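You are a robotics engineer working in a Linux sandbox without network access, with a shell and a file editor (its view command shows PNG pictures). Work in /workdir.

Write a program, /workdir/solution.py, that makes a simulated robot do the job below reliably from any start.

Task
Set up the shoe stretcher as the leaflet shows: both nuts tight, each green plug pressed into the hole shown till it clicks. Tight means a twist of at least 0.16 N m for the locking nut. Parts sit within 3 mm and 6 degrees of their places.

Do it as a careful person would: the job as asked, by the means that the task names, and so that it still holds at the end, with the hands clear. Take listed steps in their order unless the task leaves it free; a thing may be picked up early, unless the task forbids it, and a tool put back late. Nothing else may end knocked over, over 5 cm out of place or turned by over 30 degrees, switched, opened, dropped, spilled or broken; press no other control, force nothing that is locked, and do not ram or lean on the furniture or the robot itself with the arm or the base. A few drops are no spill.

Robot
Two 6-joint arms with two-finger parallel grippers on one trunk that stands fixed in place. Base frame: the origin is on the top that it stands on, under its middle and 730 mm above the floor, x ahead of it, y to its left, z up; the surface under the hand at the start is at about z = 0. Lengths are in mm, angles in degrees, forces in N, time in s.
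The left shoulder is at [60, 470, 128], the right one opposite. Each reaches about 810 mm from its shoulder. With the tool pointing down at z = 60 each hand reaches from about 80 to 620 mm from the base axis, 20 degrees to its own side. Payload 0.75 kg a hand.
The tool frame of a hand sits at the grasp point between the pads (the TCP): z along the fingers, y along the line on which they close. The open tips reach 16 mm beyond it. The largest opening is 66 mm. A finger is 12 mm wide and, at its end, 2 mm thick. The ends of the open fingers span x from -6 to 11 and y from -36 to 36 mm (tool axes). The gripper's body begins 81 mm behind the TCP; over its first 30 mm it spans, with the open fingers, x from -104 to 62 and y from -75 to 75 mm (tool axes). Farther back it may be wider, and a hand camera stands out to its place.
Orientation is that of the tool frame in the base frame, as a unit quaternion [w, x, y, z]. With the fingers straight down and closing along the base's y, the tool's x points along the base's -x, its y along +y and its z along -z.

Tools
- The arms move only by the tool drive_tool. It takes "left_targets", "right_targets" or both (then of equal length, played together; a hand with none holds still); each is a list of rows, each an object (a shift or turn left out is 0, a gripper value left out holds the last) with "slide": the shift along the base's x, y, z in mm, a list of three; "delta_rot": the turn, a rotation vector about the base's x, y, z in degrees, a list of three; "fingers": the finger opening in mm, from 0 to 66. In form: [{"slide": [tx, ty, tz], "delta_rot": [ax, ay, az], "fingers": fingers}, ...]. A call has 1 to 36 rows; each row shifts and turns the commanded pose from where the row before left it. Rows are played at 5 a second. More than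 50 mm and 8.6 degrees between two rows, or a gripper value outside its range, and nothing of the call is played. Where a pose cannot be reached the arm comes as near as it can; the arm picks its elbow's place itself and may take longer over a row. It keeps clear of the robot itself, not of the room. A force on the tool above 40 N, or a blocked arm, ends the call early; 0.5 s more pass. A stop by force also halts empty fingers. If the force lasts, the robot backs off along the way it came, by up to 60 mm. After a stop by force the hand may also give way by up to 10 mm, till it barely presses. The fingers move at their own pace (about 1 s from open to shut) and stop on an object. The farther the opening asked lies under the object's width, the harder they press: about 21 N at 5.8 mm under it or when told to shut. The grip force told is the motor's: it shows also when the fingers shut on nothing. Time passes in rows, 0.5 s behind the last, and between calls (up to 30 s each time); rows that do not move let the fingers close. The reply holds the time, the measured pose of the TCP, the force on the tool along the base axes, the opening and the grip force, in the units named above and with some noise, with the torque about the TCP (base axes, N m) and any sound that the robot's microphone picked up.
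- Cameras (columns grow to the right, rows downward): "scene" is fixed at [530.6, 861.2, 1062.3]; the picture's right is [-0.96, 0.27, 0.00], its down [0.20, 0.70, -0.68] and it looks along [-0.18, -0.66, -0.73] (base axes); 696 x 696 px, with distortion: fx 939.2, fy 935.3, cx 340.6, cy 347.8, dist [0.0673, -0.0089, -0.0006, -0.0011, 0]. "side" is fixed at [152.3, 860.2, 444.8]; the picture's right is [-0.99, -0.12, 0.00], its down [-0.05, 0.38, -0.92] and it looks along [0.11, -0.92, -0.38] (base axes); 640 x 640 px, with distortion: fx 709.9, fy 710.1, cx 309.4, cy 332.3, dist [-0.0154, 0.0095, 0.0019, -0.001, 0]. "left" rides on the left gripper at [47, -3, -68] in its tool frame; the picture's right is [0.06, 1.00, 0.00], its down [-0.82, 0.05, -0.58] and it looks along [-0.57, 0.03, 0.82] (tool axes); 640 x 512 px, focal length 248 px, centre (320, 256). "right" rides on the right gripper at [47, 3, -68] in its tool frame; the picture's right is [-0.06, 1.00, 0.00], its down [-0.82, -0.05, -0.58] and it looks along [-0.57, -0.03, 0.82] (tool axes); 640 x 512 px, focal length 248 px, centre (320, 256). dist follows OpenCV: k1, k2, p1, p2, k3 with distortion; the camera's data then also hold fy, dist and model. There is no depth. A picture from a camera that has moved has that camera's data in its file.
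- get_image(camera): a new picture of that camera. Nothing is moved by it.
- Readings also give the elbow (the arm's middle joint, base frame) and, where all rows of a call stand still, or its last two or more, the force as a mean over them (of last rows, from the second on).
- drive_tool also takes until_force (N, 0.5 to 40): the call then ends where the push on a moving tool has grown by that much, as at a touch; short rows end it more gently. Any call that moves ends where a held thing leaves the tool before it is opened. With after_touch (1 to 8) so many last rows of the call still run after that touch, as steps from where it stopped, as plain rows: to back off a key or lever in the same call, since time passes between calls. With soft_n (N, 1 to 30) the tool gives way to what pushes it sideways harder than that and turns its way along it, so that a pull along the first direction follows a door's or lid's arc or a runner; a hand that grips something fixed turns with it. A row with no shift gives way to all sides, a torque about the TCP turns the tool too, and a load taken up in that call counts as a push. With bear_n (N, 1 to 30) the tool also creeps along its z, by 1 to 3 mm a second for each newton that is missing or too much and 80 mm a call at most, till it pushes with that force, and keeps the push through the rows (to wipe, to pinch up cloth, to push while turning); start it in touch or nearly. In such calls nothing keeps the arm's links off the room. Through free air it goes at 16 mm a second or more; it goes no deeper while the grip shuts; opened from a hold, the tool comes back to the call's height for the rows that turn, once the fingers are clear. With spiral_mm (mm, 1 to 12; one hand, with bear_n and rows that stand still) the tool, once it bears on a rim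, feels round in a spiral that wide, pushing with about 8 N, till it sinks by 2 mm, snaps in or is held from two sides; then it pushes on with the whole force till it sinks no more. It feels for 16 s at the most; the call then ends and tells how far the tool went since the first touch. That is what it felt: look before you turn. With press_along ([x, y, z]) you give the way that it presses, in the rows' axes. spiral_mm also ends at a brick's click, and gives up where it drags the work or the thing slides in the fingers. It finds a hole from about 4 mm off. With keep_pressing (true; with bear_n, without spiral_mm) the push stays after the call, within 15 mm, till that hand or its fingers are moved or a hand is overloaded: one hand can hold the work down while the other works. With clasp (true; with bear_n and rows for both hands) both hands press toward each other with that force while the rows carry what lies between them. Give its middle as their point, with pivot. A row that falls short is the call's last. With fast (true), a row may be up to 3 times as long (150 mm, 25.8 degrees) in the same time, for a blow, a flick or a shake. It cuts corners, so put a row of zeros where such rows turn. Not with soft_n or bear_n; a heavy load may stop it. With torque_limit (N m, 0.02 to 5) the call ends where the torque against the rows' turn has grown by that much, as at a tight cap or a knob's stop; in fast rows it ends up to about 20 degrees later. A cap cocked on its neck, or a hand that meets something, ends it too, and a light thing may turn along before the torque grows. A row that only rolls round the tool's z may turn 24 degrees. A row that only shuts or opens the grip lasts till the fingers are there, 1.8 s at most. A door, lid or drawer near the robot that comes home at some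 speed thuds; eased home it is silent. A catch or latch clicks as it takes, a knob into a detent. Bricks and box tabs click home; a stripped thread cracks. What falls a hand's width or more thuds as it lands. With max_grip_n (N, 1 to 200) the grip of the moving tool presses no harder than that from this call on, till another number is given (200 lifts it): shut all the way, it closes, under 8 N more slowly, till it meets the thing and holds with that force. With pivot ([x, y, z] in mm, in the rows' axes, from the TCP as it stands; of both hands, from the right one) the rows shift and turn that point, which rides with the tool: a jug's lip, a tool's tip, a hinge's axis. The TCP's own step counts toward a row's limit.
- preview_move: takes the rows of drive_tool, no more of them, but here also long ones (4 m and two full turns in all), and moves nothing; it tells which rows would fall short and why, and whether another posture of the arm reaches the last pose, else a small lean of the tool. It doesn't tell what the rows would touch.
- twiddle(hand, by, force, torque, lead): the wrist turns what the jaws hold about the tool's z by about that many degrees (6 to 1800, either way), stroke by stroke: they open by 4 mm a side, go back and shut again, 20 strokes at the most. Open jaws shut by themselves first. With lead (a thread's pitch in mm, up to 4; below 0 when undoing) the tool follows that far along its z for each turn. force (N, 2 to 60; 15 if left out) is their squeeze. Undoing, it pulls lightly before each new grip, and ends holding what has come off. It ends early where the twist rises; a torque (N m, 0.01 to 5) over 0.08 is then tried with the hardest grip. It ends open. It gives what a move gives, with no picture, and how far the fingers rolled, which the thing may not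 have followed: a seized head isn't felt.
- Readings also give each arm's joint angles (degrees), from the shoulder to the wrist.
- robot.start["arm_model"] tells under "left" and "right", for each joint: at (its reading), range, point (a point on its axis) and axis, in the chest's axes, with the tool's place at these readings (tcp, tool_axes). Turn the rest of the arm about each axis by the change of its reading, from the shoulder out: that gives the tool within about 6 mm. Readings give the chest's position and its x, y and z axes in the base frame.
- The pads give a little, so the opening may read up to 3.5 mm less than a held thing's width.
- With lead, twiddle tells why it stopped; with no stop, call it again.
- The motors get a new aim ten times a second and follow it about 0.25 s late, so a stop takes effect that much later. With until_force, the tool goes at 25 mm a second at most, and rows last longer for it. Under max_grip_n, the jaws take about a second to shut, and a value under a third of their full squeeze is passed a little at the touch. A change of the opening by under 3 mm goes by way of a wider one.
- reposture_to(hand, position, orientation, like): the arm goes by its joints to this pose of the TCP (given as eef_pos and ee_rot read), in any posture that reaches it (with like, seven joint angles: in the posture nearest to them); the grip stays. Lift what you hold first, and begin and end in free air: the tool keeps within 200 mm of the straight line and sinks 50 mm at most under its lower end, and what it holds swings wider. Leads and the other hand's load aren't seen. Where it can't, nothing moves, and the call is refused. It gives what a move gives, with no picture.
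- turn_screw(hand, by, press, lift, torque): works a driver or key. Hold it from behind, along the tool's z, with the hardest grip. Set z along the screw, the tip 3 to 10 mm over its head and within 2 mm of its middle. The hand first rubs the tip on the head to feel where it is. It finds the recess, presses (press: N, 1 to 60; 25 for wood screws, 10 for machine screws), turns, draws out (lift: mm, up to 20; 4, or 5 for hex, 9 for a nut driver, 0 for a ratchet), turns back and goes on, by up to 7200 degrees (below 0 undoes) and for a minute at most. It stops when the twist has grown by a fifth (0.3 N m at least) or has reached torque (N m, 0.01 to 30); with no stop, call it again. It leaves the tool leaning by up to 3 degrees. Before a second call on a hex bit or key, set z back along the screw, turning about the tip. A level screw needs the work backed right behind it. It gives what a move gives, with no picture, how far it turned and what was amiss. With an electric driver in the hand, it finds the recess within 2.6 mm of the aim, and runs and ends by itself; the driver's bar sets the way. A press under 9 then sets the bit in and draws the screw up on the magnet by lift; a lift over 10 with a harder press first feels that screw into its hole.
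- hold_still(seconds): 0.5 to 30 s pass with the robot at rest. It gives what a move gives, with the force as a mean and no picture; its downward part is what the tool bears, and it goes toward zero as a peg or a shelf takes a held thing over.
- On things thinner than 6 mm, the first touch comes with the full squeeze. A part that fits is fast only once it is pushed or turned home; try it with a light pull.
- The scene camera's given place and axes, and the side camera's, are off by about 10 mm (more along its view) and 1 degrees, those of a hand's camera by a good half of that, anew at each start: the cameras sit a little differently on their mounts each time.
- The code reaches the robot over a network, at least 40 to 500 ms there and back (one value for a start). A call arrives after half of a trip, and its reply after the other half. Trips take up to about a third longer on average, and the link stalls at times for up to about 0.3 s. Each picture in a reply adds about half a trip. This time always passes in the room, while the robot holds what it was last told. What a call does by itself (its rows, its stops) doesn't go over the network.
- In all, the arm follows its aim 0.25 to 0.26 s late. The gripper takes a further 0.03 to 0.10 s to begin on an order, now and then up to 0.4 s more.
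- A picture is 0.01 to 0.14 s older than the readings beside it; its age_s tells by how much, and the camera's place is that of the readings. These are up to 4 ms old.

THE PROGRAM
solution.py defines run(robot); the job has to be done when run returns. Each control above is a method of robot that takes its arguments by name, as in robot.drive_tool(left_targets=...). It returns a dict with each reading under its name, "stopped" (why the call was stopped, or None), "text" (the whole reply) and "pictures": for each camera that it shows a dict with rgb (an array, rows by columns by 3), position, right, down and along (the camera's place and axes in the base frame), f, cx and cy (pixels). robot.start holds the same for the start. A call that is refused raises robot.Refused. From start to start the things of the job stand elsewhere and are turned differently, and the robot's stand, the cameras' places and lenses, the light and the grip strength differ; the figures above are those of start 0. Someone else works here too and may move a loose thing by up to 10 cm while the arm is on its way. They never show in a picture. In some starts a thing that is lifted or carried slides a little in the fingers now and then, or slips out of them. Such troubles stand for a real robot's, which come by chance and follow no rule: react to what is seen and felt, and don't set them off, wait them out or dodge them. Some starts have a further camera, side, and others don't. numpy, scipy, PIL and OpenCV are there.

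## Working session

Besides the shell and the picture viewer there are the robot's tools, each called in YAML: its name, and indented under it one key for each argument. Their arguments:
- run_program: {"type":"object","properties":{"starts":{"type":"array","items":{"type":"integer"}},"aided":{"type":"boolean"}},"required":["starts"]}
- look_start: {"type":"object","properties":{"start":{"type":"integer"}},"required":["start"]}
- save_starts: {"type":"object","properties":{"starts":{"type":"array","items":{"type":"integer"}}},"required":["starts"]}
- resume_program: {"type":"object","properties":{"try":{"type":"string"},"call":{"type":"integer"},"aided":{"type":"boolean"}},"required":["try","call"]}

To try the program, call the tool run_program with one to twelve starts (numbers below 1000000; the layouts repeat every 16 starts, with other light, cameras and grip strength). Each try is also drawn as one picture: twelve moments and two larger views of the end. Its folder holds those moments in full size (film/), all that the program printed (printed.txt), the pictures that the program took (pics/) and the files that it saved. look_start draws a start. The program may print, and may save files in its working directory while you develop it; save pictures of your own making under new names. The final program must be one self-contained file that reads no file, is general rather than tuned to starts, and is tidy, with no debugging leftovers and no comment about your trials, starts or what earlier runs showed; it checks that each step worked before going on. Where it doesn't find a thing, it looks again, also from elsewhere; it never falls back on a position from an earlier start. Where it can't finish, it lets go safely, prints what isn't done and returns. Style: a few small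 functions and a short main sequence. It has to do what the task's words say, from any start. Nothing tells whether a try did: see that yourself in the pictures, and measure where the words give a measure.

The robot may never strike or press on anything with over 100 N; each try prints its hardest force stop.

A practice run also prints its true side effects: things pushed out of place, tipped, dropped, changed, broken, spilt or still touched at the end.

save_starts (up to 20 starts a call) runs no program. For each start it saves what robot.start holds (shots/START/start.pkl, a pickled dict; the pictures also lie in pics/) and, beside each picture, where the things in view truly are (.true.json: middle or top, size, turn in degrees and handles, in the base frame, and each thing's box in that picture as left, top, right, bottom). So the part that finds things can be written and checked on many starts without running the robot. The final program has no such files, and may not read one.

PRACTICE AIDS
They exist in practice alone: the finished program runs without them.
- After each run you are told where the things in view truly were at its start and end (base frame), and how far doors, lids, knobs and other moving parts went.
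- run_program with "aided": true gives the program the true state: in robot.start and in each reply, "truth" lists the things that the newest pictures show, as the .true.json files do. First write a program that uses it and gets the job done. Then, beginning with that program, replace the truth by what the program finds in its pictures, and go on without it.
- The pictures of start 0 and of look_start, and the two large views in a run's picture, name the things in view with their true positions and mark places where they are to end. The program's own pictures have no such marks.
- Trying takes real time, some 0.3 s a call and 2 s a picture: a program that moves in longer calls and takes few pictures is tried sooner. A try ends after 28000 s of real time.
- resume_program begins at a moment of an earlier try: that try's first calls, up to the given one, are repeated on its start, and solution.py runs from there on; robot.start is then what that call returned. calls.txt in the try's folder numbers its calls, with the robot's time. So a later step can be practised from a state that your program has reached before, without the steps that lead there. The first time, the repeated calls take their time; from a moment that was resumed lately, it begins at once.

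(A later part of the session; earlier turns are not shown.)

```bash
cd /workdir; cat src/h_work.py src/i_main.py devlog.py
```

```text
# ---------------------------------------------------------------- moving about and looking

def hand_at(x, y, z, yaw=0, lean=0):
    """The tool pointing down with its camera toward the robot, then leaning and turned by so many degrees."""
    return shift(x, y, z) @ turn(Z, yaw) @ turn(Y, -lean) @ DOWN


class Bench:
    """The two arms, and the parts as they were last seen."""

    def __init__(self, robot):
        self.arms, self.things, self.busy = [Arm(robot, "left", 1), Arm(robot, "right", -1)], [], None
        self.landmarks = BED + BOARD

    def terrain(self, without=None):
        return Terrain([thing for thing in self.things if thing is not without], self.arms[0].base)

    def park(self, arm):
        self.travel(arm, arm.base @ hand_at(300, 500 * arm.side, 260))

    def travel(self, arm, goal, opening=None):
        """Rise, cross over at the least height that clears everything, and come down to the goal."""
        if self.busy not in (None, arm):
            self.park(self.busy)
        self.busy, terrain, points = arm, self.terrain(), hand_points(max(arm.opening, opening or 0))
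        if arm.held:
            points = np.vstack([points, apply(arm.held.pose, arm.held.kind.skin)])
        near = np.linalg.norm(difference(arm.tool, goal)) < 60
        for level in (0, 72, 90, 112, 140, 180, 230)[0 if near else 1:]:
            rises = [max(0, level - apply(T, points)[:, 2].min()) for T in (arm.tool, goal)]
            ends = [shift(z=rise) @ T for rise, T in zip(rises, (arm.tool, goal))]
            path = np.array([arm.tool_at(angles, arm.errors) for angles in np.linspace(*arm.angles_for(np.array(ends)), 30)])
            if terrain.room(apply(path, points)).min() > (7 if near else 13):
                break
        stopped = rises[0] > 2 and arm.line(ends[0])
        stopped = stopped or arm.swing_to(ends[1], fingers=opening) or rises[1] > 2 and arm.line(goal)
        if stopped:
            raise Trouble(stopped)

    def look(self, arm, landmarks=None):
        """A picture whose pose is known from the landmarks in it. If the bed has slid on the board, it alone counts."""
        screens = [(thing.kind.body, thing.pose) for thing in self.things]
        if arm.held:
            screens.append((arm.held.kind.body, arm.tool @ arm.held.pose))
        picture = arm.picture()
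        before = picture.camera  #D
        fit = first = arm.locate(picture, landmarks or self.landmarks, screens)
        for size in (2, 6):
            if fit.support < 0.5 and fit.count > 40:
                note("      relocate %.2f %d" % (fit.support, fit.count))  #D
                arm.doubt(size)
                fit = arm.locate(picture, BED, screens)
        if not landmarks and first.support < 0.5 and fit.support > 0.7 and fit.count > 100:
            note("      BED ALONE")  #D
            self.landmarks = BED
        looked(arm, picture, fit, before)  #D
        picture.located = fit.support > 0.5
        return picture

    def view(self, arm, tool):
        self.travel(arm, tool, 66)
        return self.look(arm)

    def calibrate(self):
        """Find the bed with each arm, and learn from it what the arm's readings are worth."""
        for arm in self.arms:
            arm.line(shift(z=max(0, 250 - arm.tool[2, 3])) @ arm.tool, fingers=66)
            arm.swing_to(hand_at(300, 500 * arm.side, 260))
        for arm in self.arms:
            for x, y, yaw in ((300, 110, 0), (340, 60, -30), (260, 200, 30), (300, 110, 60)):
                arm.swing_to(hand_at(x, y * arm.side, 290, yaw * arm.side, -8))
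                picture = arm.picture()
                if arm.find_mount(picture) > 0.6 and arm.find_bed(picture):
                    break
            else:
                raise Trouble(f"the {arm.name} hand does not find the bed")
            for x, y, z, yaw, lean in ((-70, 60, 170, 50, 10), (-20, 130, 160, -70, -10), (-20, 170, 170, -170, 10)):
                arm.swing_to(hand_at(x, y * arm.side, z, yaw * arm.side, lean))
                self.look(arm)
            arm.swing_to(arm.base @ hand_at(300, 500 * arm.side, 260))

    def rounds(self, near):
        """Rounds of viewpoints: over the place where something was last, over the whole table, and from its far side."""
        arms = sorted(self.arms, key=lambda arm: arm is not self.busy)
        if near is not None:
            arm = min(arms, key=lambda arm: np.linalg.norm(apply(arm.base, arm.chain.shoulder) - near))
            yield [(arm, hand_at(min(near[0] + x, 90), near[1], 230, yaw * arm.side, 0)) for x, yaw in ((-20, 0), (20, -150))]
        for points in (((-150, 110, 250, 0, -8), (60, 130, 250, 0, 0), (60, 390, 250, 0, 0), (-130, 370, 250, 0, -8)),
                       ((-130, 140, 200, -150, 0), (110, 200, 210, -150, 10), (110, 430, 200, -150, 0), (-100, 330, 200, -150, 0))):
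            yield [(arm, hand_at(x, y * arm.side, z, yaw * arm.side, lean)) for arm in arms for x, y, z, yaw, lean in points]
            arms.reverse()

    def survey(self, families, near=None):
        """Look from more and more places, till all parts of the families are known."""
        pictures = []
        for number, viewpoints in enumerate(self.rounds(near)):
            pictures += [self.view(arm, tool) for arm, tool in viewpoints]
            for kinds in families:
                search(kinds, pictures, self.things, toppled=number > 0)
            note("  survey", number, [(t.kind.name, *t.middle.round().tolist(), round(float(t.support), 2)) for t in self.things if any(t.kind in f for f in families)])  #D
            if all(sum(thing.kind is kind for thing in self.things) == kind.count for kinds in families for kind in kinds):
                break

    def replace(self, old, new):
        """Note where a part is now, or forget it if it is not there."""
        self.things = [thing for thing in self.things if thing is not old] + [new] * bool(new.seen)
        tell("   ", old, new)  #D
        if not new.seen:
            raise Trouble(f"the {old.kind.name} is not where it was")
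        return new

    def refit(self, thing, picture, spread, reaches):
        others = [other for other in self.things if other is not thing]
        return self.replace(thing, thing.fitted([picture], spread, reaches, others))

    def inspect(self, thing):
        """Look closely at a round part from three sides, to tell how it lies."""
        terrain, ways = self.terrain(thing), list(itertools.product(range(0, 360, 20), (40, 25), (-10, 0, 10, 20)))
        tools = np.array([shift(*thing.middle) @ turn(Z, yaw) @ turn(Y, -slant) @ shift(z=165) @ turn(Y, slant - lean) @ DOWN
                          @ shift(-47, 0, 68) for yaw, slant, lean in ways])
        sights = thing.middle + np.linspace(0.12, 0.8, 12)[:, None] * (apply(tools, [(47, 0, -68)]) - thing.middle)
        extra = 20 * (terrain.room(sights).min(1) < 3) + [(40 - slant) / 4 for _, slant, _ in ways]
        arm, costs = least_strain(self.arms, shift(z=-15) @ tools, 66, terrain, 35, extra)
        yaws, chosen = np.radians([yaw for yaw, _, _ in ways]), []
        while len(chosen) < 3 and np.isfinite(costs.min()):
            chosen.append(costs.argmin())
            costs = costs + 30 * np.maximum(np.cos(yaws - yaws[chosen[-1]]) + 0.3, 0) ** 2
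        if not chosen:
            raise Trouble(f"the {thing.kind.name} is out of reach")
        chosen.sort(key=lambda k: arm.angles_for(tools[k])[5] * -np.sign(arm.angles[5]))
        pictures = [self.view(arm, tools[k]) for k in chosen]
        others = [other for other in self.things if other is not thing]
        return self.replace(thing, way_of_lying(thing.kind, pictures, thing.middle, others))


# ---------------------------------------------------------------- handling the parts

def pick(bench, arm, thing, grasp):
    """Grip the part and lift it a little."""
    kind = thing.kind
    bench.travel(arm, thing.pose @ grasp @ shift(z=-45), kind.opening)
    arm.doubt()
    for back in (15, 0):
        before, thing = thing, bench.refit(thing, bench.look(arm), (4, 4, 1, 1.5, 1.5, 4), (12, 7, 4, 2.5))
        if np.linalg.norm(difference(before.pose, thing.pose)) > 10:
            raise Trouble(f"the {kind.name} has moved")
        arm.settle(np.eye(4), thing.pose @ grasp @ shift(z=-back), 1.2 + back / 5)
    note("    at", difference(thing.pose @ grasp, arm.tool).round(1))  #D
    arm.grip(0)
    note("    shut", difference(thing.pose @ grasp, arm.tool).round(1), state(arm))  #D
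    if not -4 < arm.opening - kind.width < 2:
        arm.grip(kind.opening)
        raise Trouble(f"the grip missed the {kind.name}")
    bench.things.remove(thing)
    held = inv(arm.tool) @ thing.pose
    arm.held = Thing(kind, shift(y=-apply(held, kind.pinch)[1]) @ held)
    arm.line(shift(z=25) @ arm.tool, 0.5)


def aim(bench, arm, goal):
    """Look at the held part and at where it is to go. Returns whether both were seen."""
    if arm.opening < arm.held.kind.width - 6:
        raise Trouble(f"the {arm.held.kind.name} slipped out")
    picture = bench.look(arm, BED if goal.caught else None)
    in_hand = copy.copy(picture)
    in_hand.camera = arm.mount
    held = arm.held.fitted([in_hand], (1, 0.5, 1, 1, 2, 1), (5, 3, 2.5))
    held = max(held, arm.held.fitted([in_hand], (3, 1, 3, 2, 6, 2), (14, 8, 4, 2.5)), key=lambda fit: fit.support - 0.03 * (fit is not held))
    tell_held(arm, picture, goal, held)  #D
    if held.seen:
        arm.held = held
    if goal.anchor:
        carried = Thing(held.kind, picture.camera @ inv(arm.mount) @ arm.held.pose)
        block = max((goal.anchor.thing.fitted([picture], spread, reaches, [carried]) for spread, reaches in
                     (((1, 1, 0.3, 0.3, 0.3, 0.7), (4, 2.5)), ((4, 4, 0.3, 0.3, 0.3, 2), (14, 8, 4, 2.5)))), key=lambda fit: fit.support)
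        if block.seen:
            goal.anchor.thing = bench.replace(goal.anchor.thing, block)
        return held.seen and block.seen
    return held.seen and (picture.located or not goal.caught)


def seat(bench, arm, goal):
    """Lower the held part until the goal has caught it; where it meets an edge, lift it and aim again."""
    bench.travel(arm, shift(z=goal.clear + 20) @ goal.pose @ inv(arm.held.pose))
    arm.doubt()
    for offset in ((0, 0), (0, 0), (1, 0), (-1, 0), (0, 1), (0, -1)):
        seen = aim(bench, arm, goal)
        if not arm.settle(arm.held.pose, shift(z=goal.clear + 7) @ goal.pose, 2.5):
            break
        if not (aim(bench, arm, goal) or seen or not goal.caught):
            break
        gap = arm.lower(arm.held.pose, shift(*offset) @ goal.pose, goal.caught, 12)
        note("    peck", offset, "gap %.1f" % gap, state(arm))  #D
        if gap < goal.caught + 1.5 or not goal.caught:
            if not goal.kind.round:
                arm.line(shift(z=-gap) @ arm.tool, 0.25)
                note("    down", difference(goal.pose, arm.tool @ arm.held.pose).round(1), state(arm))  #D
            return
        arm.line(shift(z=goal.clear + 14 - gap) @ arm.tool, 0.4)
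    raise Trouble(f"the {goal.kind.name} does not go in")


def release(bench, arm, goal):
    """Let go, draw back, and see where the part has come to rest."""
    kind, arm.held = arm.held.kind, None
    thing = Thing(kind, goal.pose)
    bench.things.append(thing)
    arm.grip(arm.opening + 9)
    arm.line(arm.tool @ shift(z=-40), 0.5)
    arm.grip(66)
    return bench.refit(thing, bench.look(arm, BED if goal.caught else None), (2, 2, 3, 2, 2, 3), (12, 7, 4, 2.5))


def recover(bench):
    """Bring the busy arm clear, and set down whatever it still holds."""
    arm = bench.busy
    held, arm.held = arm.held, None
    if held and arm.opening > held.kind.width - 6:
        arm.held, terrain = held, bench.terrain()
        places = [held.kind.resting(up, yaw, spot) for spot in terrain.level_spots(held.kind.size / 2 + 12)
                  for up in held.kind.ups[:3 if held.kind.round else 1] for yaw in range(0, 360, 30)]
        costs = strain(arm, np.array(places) @ inv(held.pose), held.kind.opening, terrain, 45)
        goal = Goal(held.kind, places[costs.argmin()], 2, 0)
        seat(bench, arm, goal)
        release(bench, arm, goal)
    elif arm.tool[2, 3] < 150:
        arm.line(arm.tool @ shift(z=-40), 0.5, fingers=max(arm.opening, 20))


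def place(bench, goal, goals):
    """Bring a part to the goal, finding it anew whenever it is not where it was."""
    near = None
    for attempt in range(12):
        try:
            loose = [thing for thing in bench.things if thing.kind is goal.kind and all(thing is not g.thing for g in goals)]
            if near is not None and sum(thing.kind is goal.kind for thing in bench.things) < goal.kind.count or not loose:
                bench.survey([[goal.kind]], near)
                near = None
                continue
            thing = max(loose, key=lambda thing: (goal.holds(thing), thing.middle[1] * goal.pose[1, 3]))
            near = thing.middle
            if goal.kind.round and not goal.holds(thing):
                thing = bench.inspect(thing)
            if not goal.holds(thing):
                move = plan(bench.arms, thing, goal, [other for other in bench.things if other is not thing])
                if not move:
                    raise Trouble(f"the {goal.kind.name} cannot be gripped")
                arm, grasp, target = move
                note("  move t%.0f" % arm.reply["time_s"], goal.kind.name, arm.name, np.round(PLANNED, 1), thing.middle.round(), "->", target.pose[:3, 3].round(), "tilt %.0f" % thing.tilt)  #D
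                pick(bench, arm, thing, grasp)
                seat(bench, arm, target)
                near = target.pose[:3, 3]
                thing = release(bench, arm, target)
            if goal.holds(thing):
                goal.thing = thing
                return True
        except Trouble as trouble:
            note("  TROUBLE", trouble)  #D
            if bench.busy.held:
                near = bench.busy.tool[:3, 3]
            with contextlib.suppress(Trouble):
                recover(bench)
    return False


def leaning_tools(point, tool_point):
    """Poses that put a point of the tool at a point of the bed, upright or leaning, and their leans."""
    ways = list(itertools.product(range(0, 360, 15), range(-24, 25, 2)))
    return (np.array([shift(*point) @ hand_at(0, 0, 0, yaw, lean) @ shift(*-np.array(tool_point)) for yaw, lean in ways]),
            np.array([lean for _, lean in ways]))


def tighten(bench, goal):
    """Run the nut down in quick strokes, feel slowly for its seat, and twist it tight."""
    tools, leans = leaning_tools(apply(goal.pose, (0, 0, 6)), (0, 0, 12))
    arm, costs = least_strain(bench.arms, tools, NUTS.opening, bench.terrain(goal.thing), 30, (leans / 3) ** 2)
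    tool = tools[costs.argmin()]
    tool = tool @ turn(Z, arm.side * arm.angles_for(tool)[5] - 160)
    note("  tighten", arm.name, "lean", leans[costs.argmin()], arm.angles_for(tool).round())  #D
    for roll in (170, 0):
        bench.travel(arm, tool @ shift(z=-35) @ turn(Z, roll), NUTS.opening)
        arm.doubt()
        bench.look(arm, BED)
    axis, turned, tight = inv(from_twist(arm.errors[12:18])), 0, False
    note("    axis", twist_of(axis))  #D
    for stroke in range(12):
        place = shift(z=3.5 - min(turned, THREAD) / THREAD * 6) @ tool
        if np.linalg.norm(difference(arm.tool @ axis, place)[:3] / (1.5, 1.5, 2.5)) > 1:
            arm.settle(axis, place, 2)
        note("    stroke", stroke, turned, difference(place, arm.tool @ axis).round(1))  #D
        start, quick = arm.angles[5], np.clip(THREAD - 70 - turned, 0, 315)
        if quick > 20:
            arm.grip(0, 10)
            arm.spin(quick, 20, torque_limit=0.2)
            note("      spun", difference(place, arm.tool @ axis).round(1)[:3], "twist %.2f" % arm.twist, state(arm))  #D
        if quick < 200:
            arm.grip(0)
            if arm.spin(315 - abs(arm.angles[5] - start), 2.5, torque_limit=0.08):
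                tight = twist_home(arm)
        turned += abs(arm.angles[5] - start)
        arm.grip(NUTS.opening)
        if tight:
            break
        arm.spin(arm.side * arm.aim[5] - 160, 23.5)
        goal.thing = bench.refit(goal.thing, bench.look(arm, BED), (0.5, 0.5, 2, 1, 1, 1), (6, 4, 2.5))
    note("    turned", turned)  #D
    arm.line(arm.tool @ shift(z=-35))
    goal.thing = bench.refit(goal.thing, bench.look(arm, BED), (0.5, 0.5, 2, 1, 1, 1), (6, 4, 2.5))
    return tight


def twist_home(arm):
    """Twist a degree at a time until the nut is tight. Returns whether it is."""
    for _ in range(20):
        arm.spin(1, 1)
        note("      final", "spin %.1f lag %.1f twist %.2f" % (arm.angles[5], arm.side * (arm.angles - arm.aim)[5], arm.twist), arm.tool[:3, 3].round(1), state(arm))  #D
        if arm.twist > TIGHT:
            return True
    return False


THREAD, TIGHT = 2160, 0.45


def press(bench, goal):
    """Press the plug home with the nearly shut fingertips."""
    tips = shift(3.5, 0, 16.3)
    for _ in range(3):
        tools, leans = leaning_tools(apply(goal.pose, (0, 0, 21.3)), tips[:3, 3])
        arm, costs = least_strain(bench.arms, tools, 6, bench.terrain(goal.thing), 55, (leans / 6) ** 2)
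        tool = tools[costs.argmin()]
        bench.travel(arm, shift(z=30) @ tool, 50)
        picture = bench.look(arm, BED)
        goal.anchor.thing = bench.refit(goal.anchor.thing, picture, (1, 1, 0.5, 0.4, 0.4, 0.7), (4, 2.5))
        goal.thing = bench.refit(goal.thing, picture, (1.5, 1.5, 2, 2, 2, 1), (7, 4, 2.5))
        top = pose(tool[:3, :3], apply(goal.pose, (0, 0, 21.3)))
        arm.grip(6)
        arm.settle(tips, shift(z=10) @ top, 2.5)
        snaps = arm.snaps
        home = arm.lower(tips, top, -6, 28) < 0.5 or arm.snaps > snaps
        note("    pressed", arm.snaps - snaps, state(arm))  #D
        arm.line(shift(z=30) @ arm.tool, 0.5)
        arm.grip(50)
        goal.thing = bench.refit(goal.thing, bench.look(arm, BED), (1.5, 1.5, 2, 2, 2, 1), (7, 4, 2.5))
        note("    plug at", twist_of(inv(goal.pose) @ goal.thing.pose).round(1)[:3])  #D
        if home:
            return True
    return False


# ---------------------------------------------------------------- the job

def leaflet():
    """The goals in the leaflet's order: heel blocks, nuts, toe blocks, plugs."""
    stations = ((72, PALE_BLOCKS), (-72, DARK_BLOCKS))
    heels = [Goal(blocks[0], shift(95, y, 40), 54, 32) for y, blocks in stations]
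    nuts = [Goal(NUTS, shift(95, y, 87), 7, 2.5) for y, _ in stations]
    toes, plugs = [], []
    for y, blocks in stations:
        for kind, length, bulge in ((blocks[1], 140, -np.sign(y)), (blocks[2], 120, np.sign(y))):
            toes.append(Goal(kind, shift(10, y + 9 * bulge, 40), 8, 3))
            plugs.append(Goal(PLUGS, shift(*toe_holes(length, bulge)[int(bulge > 0)]) @ shift(z=-7), 7, 3.5, toes[-1]))
    return heels + nuts[::-1] + toes + plugs[::-1]


def run(robot):
    robot = Spy(robot)  #D
    if RESUME:  #D
        return dev_resume(robot)  #D
    bench, goals = Bench(robot), leaflet()
    bench.calibrate()
    bench.survey(FAMILIES)
    dev_work(bench, goals, 0)


import os, pickle, time, traceback
np.set_printoptions(precision=2, suppress=True, linewidth=200)
PARTS={'long pale':(140,-1),'short pale':(120,1),'long dark':(140,1),'short dark':(120,-1)}
SPY=[];NPIC=[0]
def note(*a):
    print(*a,file=open('log.txt','a'))
def looked(arm,picture,fit,before):
    NPIC[0]+=1
    moving=abs(arm.angles-arm.before_picture).max()
    if fit.support<.6 or moving>.3 or np.linalg.norm(difference(before,picture.camera)[:3])>3: note('      look#%d %s sup %.2f n %d'%(NPIC[0],arm.name,fit.support,fit.count),difference(before,picture.camera).round(1),'moving %.2f'%moving)
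    pickle.dump(dict(n=NPIC[0],hand=arm.name,gain=arm.gain,camera=picture.camera,mount=arm.mount,opening=arm.opening,tool=arm.tool,angles=arm.angles,held=arm.held and (arm.held.kind.name,arm.held.pose),truth=SPY[0].truth,bed=SPY[0].bed,call=SPY[0].n,images=SPY[0].images,support=fit.support),open('looks.pkl','ab'))
def truth_bed(truth):
    t=[t for t in truth if 'bed' in t['name']]
    return shift(t[0]['centre'][0],t[0]['centre'][1],0)@turn(Z,t[0]['yaw']+90) if t else None
def versus(thing):
    S=SPY[0]
    if not S.truth: return ''
    P=apply(thing.pose,thing.kind.skin);c=apply(thing.pose,(thing.kind.skin.min(0)+thing.kind.skin.max(0))/2)
    C=[(apply(inv(S.bed),t['centre'])-c,t) for t in S.truth if thing.kind.name in t['name']]
    if not C: return '| unseen'
    d,t=min(C,key=lambda x:np.linalg.norm(x[0]))
    return '| true %s t%d'%(d.round(1),t['tilt'])+(' y%d'%t['yaw'] if 'plug' not in t['name'] else '')
def tell(pre,old,new):
    note(pre,'#%d %s sup %.2f at %s t%.0f d %s'%(NPIC[0],new.kind.name,new.support,new.pose[:3,3].round(1),new.tilt,(difference(old.pose,new.pose) if not new.kind.round else new.middle-old.middle).round(1)),versus(new))
def tell_held(arm,picture,goal,held):
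    T=picture.camera@inv(arm.mount)@held.pose
    note('    #%d held sup %.2f d %s off %s'%(NPIC[0],held.support,difference(arm.held.pose,held.pose).round(1),difference(goal.pose,T).round(1)),versus(Thing(held.kind,T)))
def state(a):
    r=a.reply;return 'open %.1f grip %.1f F %s'%(a.opening,r[a.name+'_grasp_force'],np.array(r[a.name+'_force']))
class Spy:
    def __init__(m,robot):
        m.r=robot;m.start=robot.start;m.Refused=robot.Refused;m.truth=robot.start.get('truth');m.n=0;m.t=0;m.images=0;m.bed=m.truth and truth_bed(m.truth);SPY[:]=[m]
    def __getattr__(m,name):
        def call(**k):
            m.n+=1
            try: r=getattr(m.r,name)(**k)
            except m.Refused as e: note('   REFUSED',name,e);raise
            m.t=r.get('time_s',m.t)
            if m.t>CAP or os.path.exists('/workdir/STOP'): raise TimeoutError('dev cap')
            if name=='get_image':
                m.truth=r.get('truth');m.images+=1
                if m.truth and truth_bed(m.truth) is not None: m.bed=truth_bed(m.truth)
            else:
                extra=' | '.join(l for l in r['text'].split('\n') if l.strip() and not l.startswith(('left_','right_','time_s','chest','left joints allow','right joints allow','stops so far')))
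                if extra: note('   [%d %s t%.0f] %s'%(m.n,name,r.get('time_s',0),extra[:200]))
            return r
        return call

CAP=2300;RESUME=None;UNTIL=99
def checkpoint(bench,goals,k):
    th=lambda t:(t.kind.name,t.pose,t.support)
    d=dict(arms=[{a:b for a,b in vars(arm).items() if a not in('robot','chain','held')} for arm in bench.arms],things=[th(t) for t in bench.things],busy=bench.arms.index(bench.busy),bed=bench.landmarks is BED,
           goals=[[i for i,t in enumerate(bench.things) if t is g.thing] for g in goals],k=k,n=SPY[0].n,truthbed=SPY[0].bed)
    pickle.dump(d,open('check%d.pkl'%SPY[0].n,'wb'));note('CHECK',k,'call',SPY[0].n,'cpu %.0f'%time.process_time())
def dev_resume(robot):
    d=pickle.load(open(RESUME,'rb'));K={k.name:k for f in FAMILIES for k in f};bench=Bench.__new__(Bench);bench.arms=[];robot.n=d['n'];robot.bed=d['truthbed']
    for a in d['arms']:
        arm=Arm.__new__(Arm);vars(arm).update(a,robot=robot,chain=Chain(a['side']),held=None);bench.arms.append(arm)
    bench.things=[Thing(K[n],T,s) for n,T,s in d['things']];bench.busy=bench.arms[d['busy']];bench.landmarks=BED if d['bed'] else BED+BOARD;goals=leaflet()
    for g,i in zip(goals,d['goals']): g.thing=bench.things[i[0]] if i else None
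    dev_work(bench,goals,d['k'])
def dev_work(bench,goals,first):
    for k,goal in list(enumerate(goals))[first:UNTIL]:
        checkpoint(bench,goals,k)
        done = place(bench, goal, goals)
        if goal.kind.round: checkpoint(bench,goals,k)
        try:
            done = done and {NUTS: tighten, PLUGS: press}.get(goal.kind, lambda *_: True)(bench, goal)
        except Trouble as trouble:
            note("  TROUBLE", trouble)
            done = False
        note("GOAL", goal.kind.name, done, "t%.0f" % SPY[0].t)
        if not done:
            print("not done:", goal.kind.name);break
    bench.park(bench.busy)
```

```bash
cd /workdir; cat src/e_arm.py src/g_plan.py
```

```text
# ---------------------------------------------------------------- one arm, steered in the bed's frame

DOWN = turn(Y, 180)
FRICTION = np.array([0.1, 0.55, 0.27, 0.18, 0.17, 0.1])
PASSING = slice(20, 26)
CREAM = np.array([190, 180, 160])


class Trouble(Exception):
    """A step went wrong in a way that calls for a fresh look."""


def droop(angles):
    """How many degrees each joint sinks under the arm's weight."""
    upper, fore, hand = np.sin(np.radians(np.cumsum(angles[..., [1, 2, 4]], -1) + [11, 0, 0])).T
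    return np.stack([0 * hand, 1.05 * upper + 0.45 * fore, 0.45 * fore + 0.2 * hand, 0 * hand, 0.15 * hand, 0 * hand], -1)


def camera_pose(data):
    return pose(Rotation.from_matrix(np.array([data["right"], data["down"], data["along"]]).T).as_matrix(), data["position"])


class Arm:
    """The readings are off by some degrees, so each picture of the bed refines `errors`: the place of the base (6),
    the joints' offsets (6), the tool's seat (6), the links' bending (2), and offsets that pass with the posture (6)."""

    def __init__(self, robot, name, side):
        self.robot, self.name, self.side, self.chain = robot, name, side, Chain(side)
        self.snaps = 0
        self.read(robot.start)
        self.told_mount = inv(self.chain.tool(self.angles)) @ camera_pose(robot.start["pictures"][name])
        self.mount, self.gain, self.base = self.told_mount, np.ones(3), np.eye(4)
        self.errors, self.looked_from, self.held = np.zeros(26), self.angles, None
        self.covariance = spread_of(25, 25, 1, 0.1, 0.1, 3, *[2.5] * 6, 1, 1, 1, 0.4, 0.4, 0.4, 0.5, 0.5, *[0.15] * 6)
        self.rest()

    def read(self, reply):
        w, x, y, z = reply[self.name + "_ee_rot"]
        told = pose(Rotation.from_quat([x, y, z, w]).as_matrix(), reply[self.name + "_eef_pos"])
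        self.angles, self.opening = self.chain.angles(told), reply[self.name + "_opening"]
        self.force, self.twist = reply[self.name + "_force"][2], -told[:3, 2] @ reply[self.name + "_ft_torque"]
        self.snaps += "snap" in reply["text"]
        self.reply = reply  #D

    def offsets(self, angles, errors):
        return errors[6:12] + errors[PASSING] + droop(angles) * [0, errors[18], errors[19], 0, 0, 0]

    def tool_at(self, angles, errors):
        tool = self.chain.tool(angles + self.offsets(angles, errors))
        return self.base @ from_twist(errors[:6]) @ tool @ from_twist(errors[12:18])

    @property
    def tool(self):
        return self.tool_at(self.angles, self.errors)

    def angles_for(self, tool):
        """The joint readings at which the tool has this pose, or this stack of poses."""
        true = self.chain.angles(inv(self.base @ from_twist(self.errors[:6])) @ tool @ inv(from_twist(self.errors[12:18])), 12)
        return true - self.offsets(true, self.errors)

    def picture(self):
        data = self.robot.get_image(camera=self.name)["pictures"][self.name]
        self.before_picture = self.angles  #D
        self.angles = self.chain.angles(camera_pose(data) @ inv(self.told_mount))
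        picture = Picture(data, self.gain)
        return self.mounted(picture)

    def mounted(self, picture):
        picture.camera = self.tool @ self.mount
        picture.fingers = picture.covered([apply(inv(self.mount), cloud) for cloud in finger_clouds(self.opening)], 3)
        return picture

    def find_mount(self, picture):
        """Measure from the fingers' edges where the camera sits on the hand."""
        sight = Sight(picture, finger_edges(self.opening), np.eye(4), inv(self.told_mount))
        picture.fingers = np.zeros_like(picture.fingers)
        fit = Fit([sight], spread_of(8, 8, 8, 0.7, 0.7, 0.7), (50, 25, 12, 5, 3))
        self.mount = self.told_mount @ inv(fit.correction)
        self.mounted(picture)
        return fit.support

    def locate(self, picture, landmarks, screens=()):
        """Refine the arm's errors and the picture's pose from the landmarks; `screens` may hide parts of them."""
        fade = np.ones(26)
        fade[PASSING] = np.exp(-np.linalg.norm(self.angles - self.looked_from) / 25)
        errors = self.errors * fade
        covariance = self.covariance * np.outer(fade, fade) + np.diag(0.15 ** 2 * (1 - fade ** 2))
        camera = self.tool_at(self.angles, errors) @ self.mount
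        slopes = np.array([twist_of(inv(self.tool_at(self.angles, errors + step) @ self.mount) @ camera)
                           for step in np.eye(26) * 0.01]).T / 0.01
        expected = slopes @ covariance @ slopes.T + spread_of(0.3, 0.3, 0.3, 0.08, 0.08, 0.08)
        doubt = np.sqrt(np.trace(expected[:3, :3]) + 20 * np.trace(expected[3:, 3:]))
        reaches = [reach for reach in (30, 18, 10, 6) if reach < 2 * doubt] + [4, 2.5]
        screens = [(piece, inv(camera) @ place) for piece, place in screens]
        fit = Fit([Sight(picture, landmarks, np.eye(4), inv(camera), screens)], expected, reaches)
        if fit.support > 0.5:
            gain = covariance @ slopes.T @ np.linalg.inv(expected)
            errors = errors + gain @ twist_of(fit.correction)
            covariance = covariance - gain @ (expected - np.linalg.inv(np.linalg.inv(expected) + fit.certainty)) @ gain.T
            camera = camera @ inv(fit.correction)
        self.errors, self.covariance, self.looked_from, picture.camera = errors, covariance, self.angles, camera
        return fit

    def doubt(self, size=1.2):
        """Allow for the bed having been nudged by about so many mm."""
        self.covariance = self.covariance + spread_of(size, size, 0, 0, 0, size / 5, *[0] * 20)

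    def find_bed(self, picture):
        """Take the bed's frame from the largest blue patch, and the camera's colours from the board around it."""
        cells = np.stack(np.meshgrid(np.arange(0, 700, 5.0), np.arange(-500, 500, 5.0), [28.0]), -1)[:, :, 0]
        pixels = picture.project(apply(self.base, cells))
        blue = np.where(picture.clear(pixels), traits(picture.sample(pixels)) @ BLUE, np.nan)
        blue = np.nan_to_num(blue - np.nanmean(blue))
        match = cv2.blur(blue, (56, 54)) - 0.5 * cv2.blur(blue, (60, 90))
        middle = cells[np.unravel_index(match.argmax(), match.shape)] * [1, 1, 0]
        guesses = []
        for yaw, x, y in itertools.product((0, -15, 15), (0, -25, 25), (0, -25, 25)):
            guess = copy.copy(self)
            guess.base = inv(shift(*middle) @ shift(x, y) @ turn(Z, yaw))
            guesses.append((guess.locate(copy.copy(picture), BED + BOARD).support, guess.base))
            if guesses[-1][0] > 0.8:
                break
        support, base = max(guesses, key=lambda guess: guess[0])
        if support < 0.6:
            return False
        self.base = base
        self.locate(picture, BED + BOARD)
        pixels = picture.project([(x, side * y, 12) for x in range(-145, 150, 10) for y in range(150, 220, 10) for side in (1, -1)])
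        colours = picture.sample(pixels[picture.clear(pixels)])
        self.gain = CREAM / np.median(colours[colours[:, 2] >= np.median(colours[:, 2])], 0)
        return True

    def rest(self):
        """Have the motors hold the arm where it is. From then on `aim` is the very pose that the robot was told."""
        self.aim, self.lead = np.clip(self.angles - droop(self.angles), LOWEST, HIGHEST), np.zeros(6)
        tool = self.chain.tool(self.aim)
        with contextlib.suppress(self.robot.Refused):
            self.read(self.robot.reposture_to(hand=self.name, position=list(tool[:3, 3]), like=list(np.insert(self.aim, 2, 0)),
                                              orientation=list(np.roll(Rotation.from_matrix(tool[:3, :3]).as_quat(), 1))))

    def play(self, aims, fingers=None, **options):
        """Send the motors through these joint angles, one row each. Returns why the robot stopped, if it did."""
        for first in range(0, len(aims), 36):
            chunk = aims[first:first + 36]
            tools = [self.chain.tool(angles) for angles in [self.aim, *chunk]]
            rows = [dict(slide=list(step[:3]), delta_rot=list(step[3:])) for step in map(difference, tools, tools[1:])]
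            if fingers is not None:
                rows[0]["fingers"] = float(np.clip(fingers, 0, 66))
            try:
                reply = self.robot.drive_tool(**{self.name + "_targets": rows}, **options)
            except self.robot.Refused as refusal:
                self.rest()
                raise Trouble(refusal)
            self.read(reply)
            self.aim = chunk[-1]
            if reply["stopped"] or "out of reach" in reply["text"]:
                self.rest()
                return reply["stopped"] or "out of reach"

    def follow(self, path, pace=1.0, **options):
        """Go through these joint readings, easing in and out, and leading each joint by its friction."""
        start = self.angles
        path = np.clip(np.unwrap([start, *path], period=360, axis=0), LOWEST, HIGHEST)
        tools = [self.chain.tool(angles) for angles in path]
        steps = np.array(list(map(difference, tools, tools[1:])))
        length = np.r_[0, np.cumsum(np.maximum(np.linalg.norm(steps[:, :3], axis=1) / 40,
                                               np.linalg.norm(steps[:, 3:], axis=1) / 6.5) + 1e-6)]
        count = int(length[-1] / pace + min(2, np.sqrt(3 * length[-1] / pace))) + 1
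        speeds = np.minimum(np.minimum(np.arange(1, count + 1), np.arange(count, 0, -1)), 3)
        marks = np.cumsum(speeds) / speeds.sum() * length[-1]
        rows = np.array([np.interp(marks, length, joint) for joint in path.T]).T
        bias = self.aim + droop(start) - start - self.lead
        aims, lead = [], self.lead
        for row, step in zip(rows, np.diff([start, *rows], axis=0)):
            lead = np.clip(lead + 12 * step, -FRICTION, FRICTION)
            aims.append(row - droop(row) + lead + bias * np.exp(-np.linalg.norm(row - start) / 25))
        stopped = self.play(aims + aims[-1:] * int(length[-1] > 0.5), **options)
        if not stopped:
            self.lead = lead
        return stopped

    def line(self, goal, pace=1.0, **options):
        """Move the tool straight to a pose."""
        start = self.tool
        step = difference(start, goal)
        count = int(max(np.linalg.norm(step[:3]) / 15, np.linalg.norm(step[3:]) / 5)) + 1
        return self.follow(self.angles_for(np.array([moved(start, step * k / count) for k in range(1, count + 1)])), pace, **options)

    def swing_to(self, goal, **options):
        """Move by the joints to a pose."""
        return self.follow(np.linspace(self.angles, self.angles_for(goal), 12)[1:], **options)

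    def settle(self, held, goal, tolerance=1.5):
        """Bring a pose that rides with the tool to a goal. Returns whether it got about there."""
        for _ in range(3):
            self.line(goal @ inv(held), 0.6)
            error = difference(self.tool @ held, goal)
            if abs(error[2]) < tolerance and np.linalg.norm(error[:2]) < 3:
                break
        self.nudge(held, goal, 0.8, 2)
        return np.linalg.norm(difference(self.tool @ held, goal)) < 6

    def nudge(self, held, goal, tolerance, tries):
        """Bring a riding pose over the goal by the wrist alone, which moves the tool in finer steps than the arm."""
        def error_at(angles):
            return difference(self.tool_at(angles, self.errors) @ held, goal)[[0, 1, 5]]

        for _ in range(tries):
            error = error_at(self.angles)
            if np.linalg.norm(error[:2]) < tolerance and abs(error[2]) < 0.8:
                break
            slopes = np.array([error - error_at(self.angles + step) for step in np.eye(6)[3:]]).T
            self.follow([self.angles + np.r_[0, 0, 0, np.clip(np.linalg.solve(slopes, error), -2, 2)]])

    def lower(self, held, goal, height, force):
        """Sink by the shoulder until a riding pose is so high over the goal, the tool bears with that force, or
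        something snaps in. The wrist keeps it over the goal. Returns the height that it got to."""
        snaps = self.snaps
        for _ in range(30):
            gap = (self.tool @ held - goal)[2, 3]
            note("      lower", difference(goal, self.tool @ held).round(1), "F %.1f" % self.force)  #D
            if gap < height + 0.5 or self.force > force or self.snaps > snaps:
                break
            if self.force < 12:
                self.nudge(held, goal, 0.6, 3)
            if self.follow([self.angles + np.clip((gap - height) / 9, 0.15, 0.3) * np.eye(6)[1]]):
                break
        return (self.tool @ held - goal)[2, 3]

    def grip(self, opening, force=200):
        return self.play([self.aim] * 2, opening, max_grip_n=force)

    def spin(self, angle, step, **options):
        """Roll the tool about its own z, by so many degrees a row, and let it come to rest."""
        rows = int(np.ceil(abs(angle) / step))
        shares = np.minimum(np.arange(1, rows + 3) / rows, 1)
        return self.play([self.aim - self.side * np.eye(6)[5] * angle * share for share in shares], **options)


# ---------------------------------------------------------------- choosing arms, grasps and places to regrasp

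def plate(x0, x1, half, z):
    return [(x, y, z) for x in np.linspace(x0, x1, 4) for y in np.linspace(-half, half, int(half / 8) + 2)]


FINGER = np.vstack([FINGER_EDGE, along_edges([Solid(FINGER_PIECES[0])], 6), *FINGER_PIECES[1:]])
HAND_BODY = np.vstack([plate(-30, 30, 75, -81), plate(-91, -54, 22, -85), plate(-111, -105, 22, -105), plate(30, 62, 10, -62),
                       circle(45, -170, 10), circle(45, -240, 10)])


def hand_points(opening):
    return np.vstack([(FINGER + [0, opening / 2, 0]) * [1, side, 1] for side in (1, -1)] + [HAND_BODY])


def disc(radius):
    return cv2.getStructuringElement(cv2.MORPH_ELLIPSE, (radius + 1, radius + 1))


class Terrain:
    """The heights of the furniture, the leaflet, the robot's own feet and the parts."""
    MARGINS = (0, 2, 4, 8, 14)

    def __init__(self, things, base):
        x, y = np.moveaxis(GRID, -1, 0)
        heights = np.maximum(FLOOR, np.minimum(1.4 * (x - 168), 280) * (x > 188) * (abs(y - 30) < 290)).astype(np.float32)
        for place, radius, top in (((0, 0, 0), 50, 900), ((60, 470, 0), 85, 170), ((60, -470, 0), 85, 170)):
            heights[np.linalg.norm(GRID - apply(base, place)[:2], axis=-1) < radius] = top
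        for thing in things:
            points = apply(thing.pose, thing.kind.skin)
            layers = np.zeros_like(heights)
            for level in np.linspace(points[:, 2].min(), points[:, 2].max() - 2, 12):
                cells = np.transpose(cells_of(points[points[:, 2] >= level])[::-1]).astype(np.int32)
                cv2.fillConvexPoly(layers, cv2.convexHull(cells), level + 2)
            heights = np.maximum(heights, layers)
        self.heights = [cv2.dilate(heights, disc(margin)) for margin in self.MARGINS]

    def room(self, points):
        """About how far each point is from everything, up to the widest margin."""
        cells = cells_of(points)
        return np.max([np.minimum(points[..., 2] - heights[cells], margin) for heights, margin in zip(self.heights, self.MARGINS)], 0)

    def level_spots(self, radius):
        """In each strip of the table, the middle of the widest level area, if it has at least this radius."""
        level = cv2.morphologyEx(self.heights[0], cv2.MORPH_GRADIENT, disc(2)) == 0
        free = 2 * cv2.distanceTransform(level.astype(np.uint8), cv2.DIST_L2, 3)
        free = np.minimum(free, radius + 25) * (abs(GRID[..., 0] + 55) < 185) * (self.heights[0] < 20) - abs(GRID[..., 0]) / 100
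        strips = [free * (abs(GRID[..., 1] - y) < 35) for y in range(-350, 351, 70)]
        return [GRID.reshape(-1, 2)[strip.argmax()] for strip in strips if strip.max() > radius]


def strain(arm, tools, opening, terrain, elbow, rise=0):
    """How awkward each of the tool's poses is, counting the way in along the fingers and a rise from it.

    The arm is steadier with its elbow bent by at least so much. What is out of reach or would touch is infinite."""
    shape, tools = tools.shape[:-2], tools.reshape(-1, 4, 4)
    costs = np.full(len(tools), np.inf)
    index = np.flatnonzero((tools[:, 2, 2] < -0.55) & (abs(tools[:, 2, 1]) < 0.4))
    for way in (shift(z=rise) @ tools, tools @ shift(z=-40), tools) if len(index) else ():
        angles = arm.angles_for(way[index])
        inside = (angles > [-150, -95, 28, -120, 22, -163]) & (angles < [150, 64, 165, 120, 120, 163])
        index, angles = index[inside.all(1)], angles[inside.all(1)]
        if not len(index):
            break
    if len(index):
        points = hand_points(opening)
        room = terrain.room(apply(tools[index], points)) + np.interp(points[:, 2], [-80, -30, 10], [-3, 1, 3])
        lean, list_ = np.degrees(np.arccos(np.minimum(-tools[index, 2, 2], 1))), np.degrees(tools[index, 2, 1])
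        shortfalls = [(elbow - angles[:, 2]) / 14, (40 - angles[:, 4]) / 12, lean / 28, abs(list_) / 8, abs(angles[:, 5]) / 300]
        costs[index] = (np.maximum(shortfalls, 0) ** 2).sum(0) + (np.maximum(10 - room, 0) ** 2).sum(1) / 150
        costs[index[room.min(1) < 3.5]] = np.inf
    return costs.reshape(shape)


def grasps_of(kind):
    """The tool's poses in the part's frame: a row for each way to hold it, with the turns that its symmetry allows."""
    ways = itertools.product([0], np.arange(-180, 180, 7.5)) if kind.round else itertools.product((0, 180), range(-40, 41, 5))
    holds = np.array([turn(Z, yaw) @ turn(Y, lean) @ DOWN @ shift(-3.5, 0, kind.overlap - 16.3) for yaw, lean in ways])
    turns = np.array([turn(Z, angle) for angle in (range(0, 360, 15) if kind.round else [0])])
    return shift(*kind.pinch) @ turns @ holds[:, None]


def least_strain(arms, tools, opening, terrain, elbow, extra=0):
    """The arm that best takes one of the tool's poses, and how awkward each of them is for it."""
    costs = [strain(arm, tools, opening, terrain, elbow) + extra for arm in arms]
    return min(zip(arms, costs), key=lambda choice: choice[1].min())


class Goal:
    """Where a part belongs: in the bed's frame, or in that of the part at another goal. On its way down it meets
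    the first edge `clear` mm above that place, and is caught `caught` mm above it."""

    def __init__(self, kind, local, clear, caught, anchor=None):
        self.kind, self.local, self.clear, self.caught, self.anchor, self.thing = kind, local, clear, caught, anchor, None

    @property
    def pose(self):
        return self.anchor.thing.pose @ self.local if self.anchor else self.local

    def holds(self, thing):
        off = twist_of(inv(self.pose) @ thing.pose)
        if self.kind.round:
            return np.linalg.norm(off[:2]) < 3 and -10 < off[2] < 6.5 and angle_between(thing.pose[:3, 2], self.pose[:3, 2]) < 15
        return np.linalg.norm(off[:2]) < 2.7 and abs(off[2]) < 2.7 and np.linalg.norm(off[3:]) < 4


def plan(arms, thing, goal, others):
    """The next move that brings a part nearer to its goal: the arm, the grasp, and where to put the part.
    It is set down on the way where it must change hands or be turned over."""
    kind, terrain, grasps = thing.kind, Terrain(others, arms[0].base), grasps_of(thing.kind)

    def costs_at(T, opening, elbow, rise=0):
        return np.array([strain(arm, T @ grasps, opening, terrain, elbow, rise) for arm in arms])

    lean = np.degrees(np.arctan2(grasps[:, 0, 2, 0], -grasps[:, 0, 2, 2]))
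    unhandy = np.where(abs(lean) < (31 if kind.round else 41), ((lean - kind.lean) / 20) ** 2, np.inf)
    here = costs_at(thing.pose, kind.opening, 45)
    places, costs = [goal.pose], [costs_at(shift(z=6) @ goal.pose, kind.width + 7, 62, goal.clear) + unhandy[:, None]]
    if (here.min(2) + costs[0].min(2)).min() > REGRASP:
        ways = [(Z, 0), (-Z, 0)] + [(X, yaw) for yaw in range(0, 360, 45)] if kind.round else [(Z, yaw) for yaw in range(0, 360, 30)]
        places += [kind.resting(*way, spot) for spot in terrain.level_spots(kind.size / 2 + 12) for way in ways]
        costs += [costs_at(T, kind.opening, 50) for T in places[1:]]
    each = np.min(costs, 3)
    onward = np.r_[0, np.full(len(places) - 1, np.inf)]
    for _ in range(3):
        holding = (each + onward[:, None, None]).min(0)
        onward[1:] = (each[1:] + holding).min((1, 2)) + REGRASP
    totals = here.min(2) + each + onward[:, None, None]
    if np.isfinite(totals.min()):
        place, arm, way = np.unravel_index(totals.argmin(), totals.shape)
        grasp = grasps[way, here[arm, way].argmin()]
        PLANNED[:] = [totals.min(), here[arm, way].min(), each[place, arm, way], lean[way]]  #D
        target = copy.copy(goal) if place == 0 else Goal(kind, places[place], 2, 0)
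        target.local = target.local @ grasps[way, costs[place][arm, way].argmin()] @ inv(grasp)
        return arms[arm], grasp, target
PLANNED = []  #D
REGRASP = 7
```

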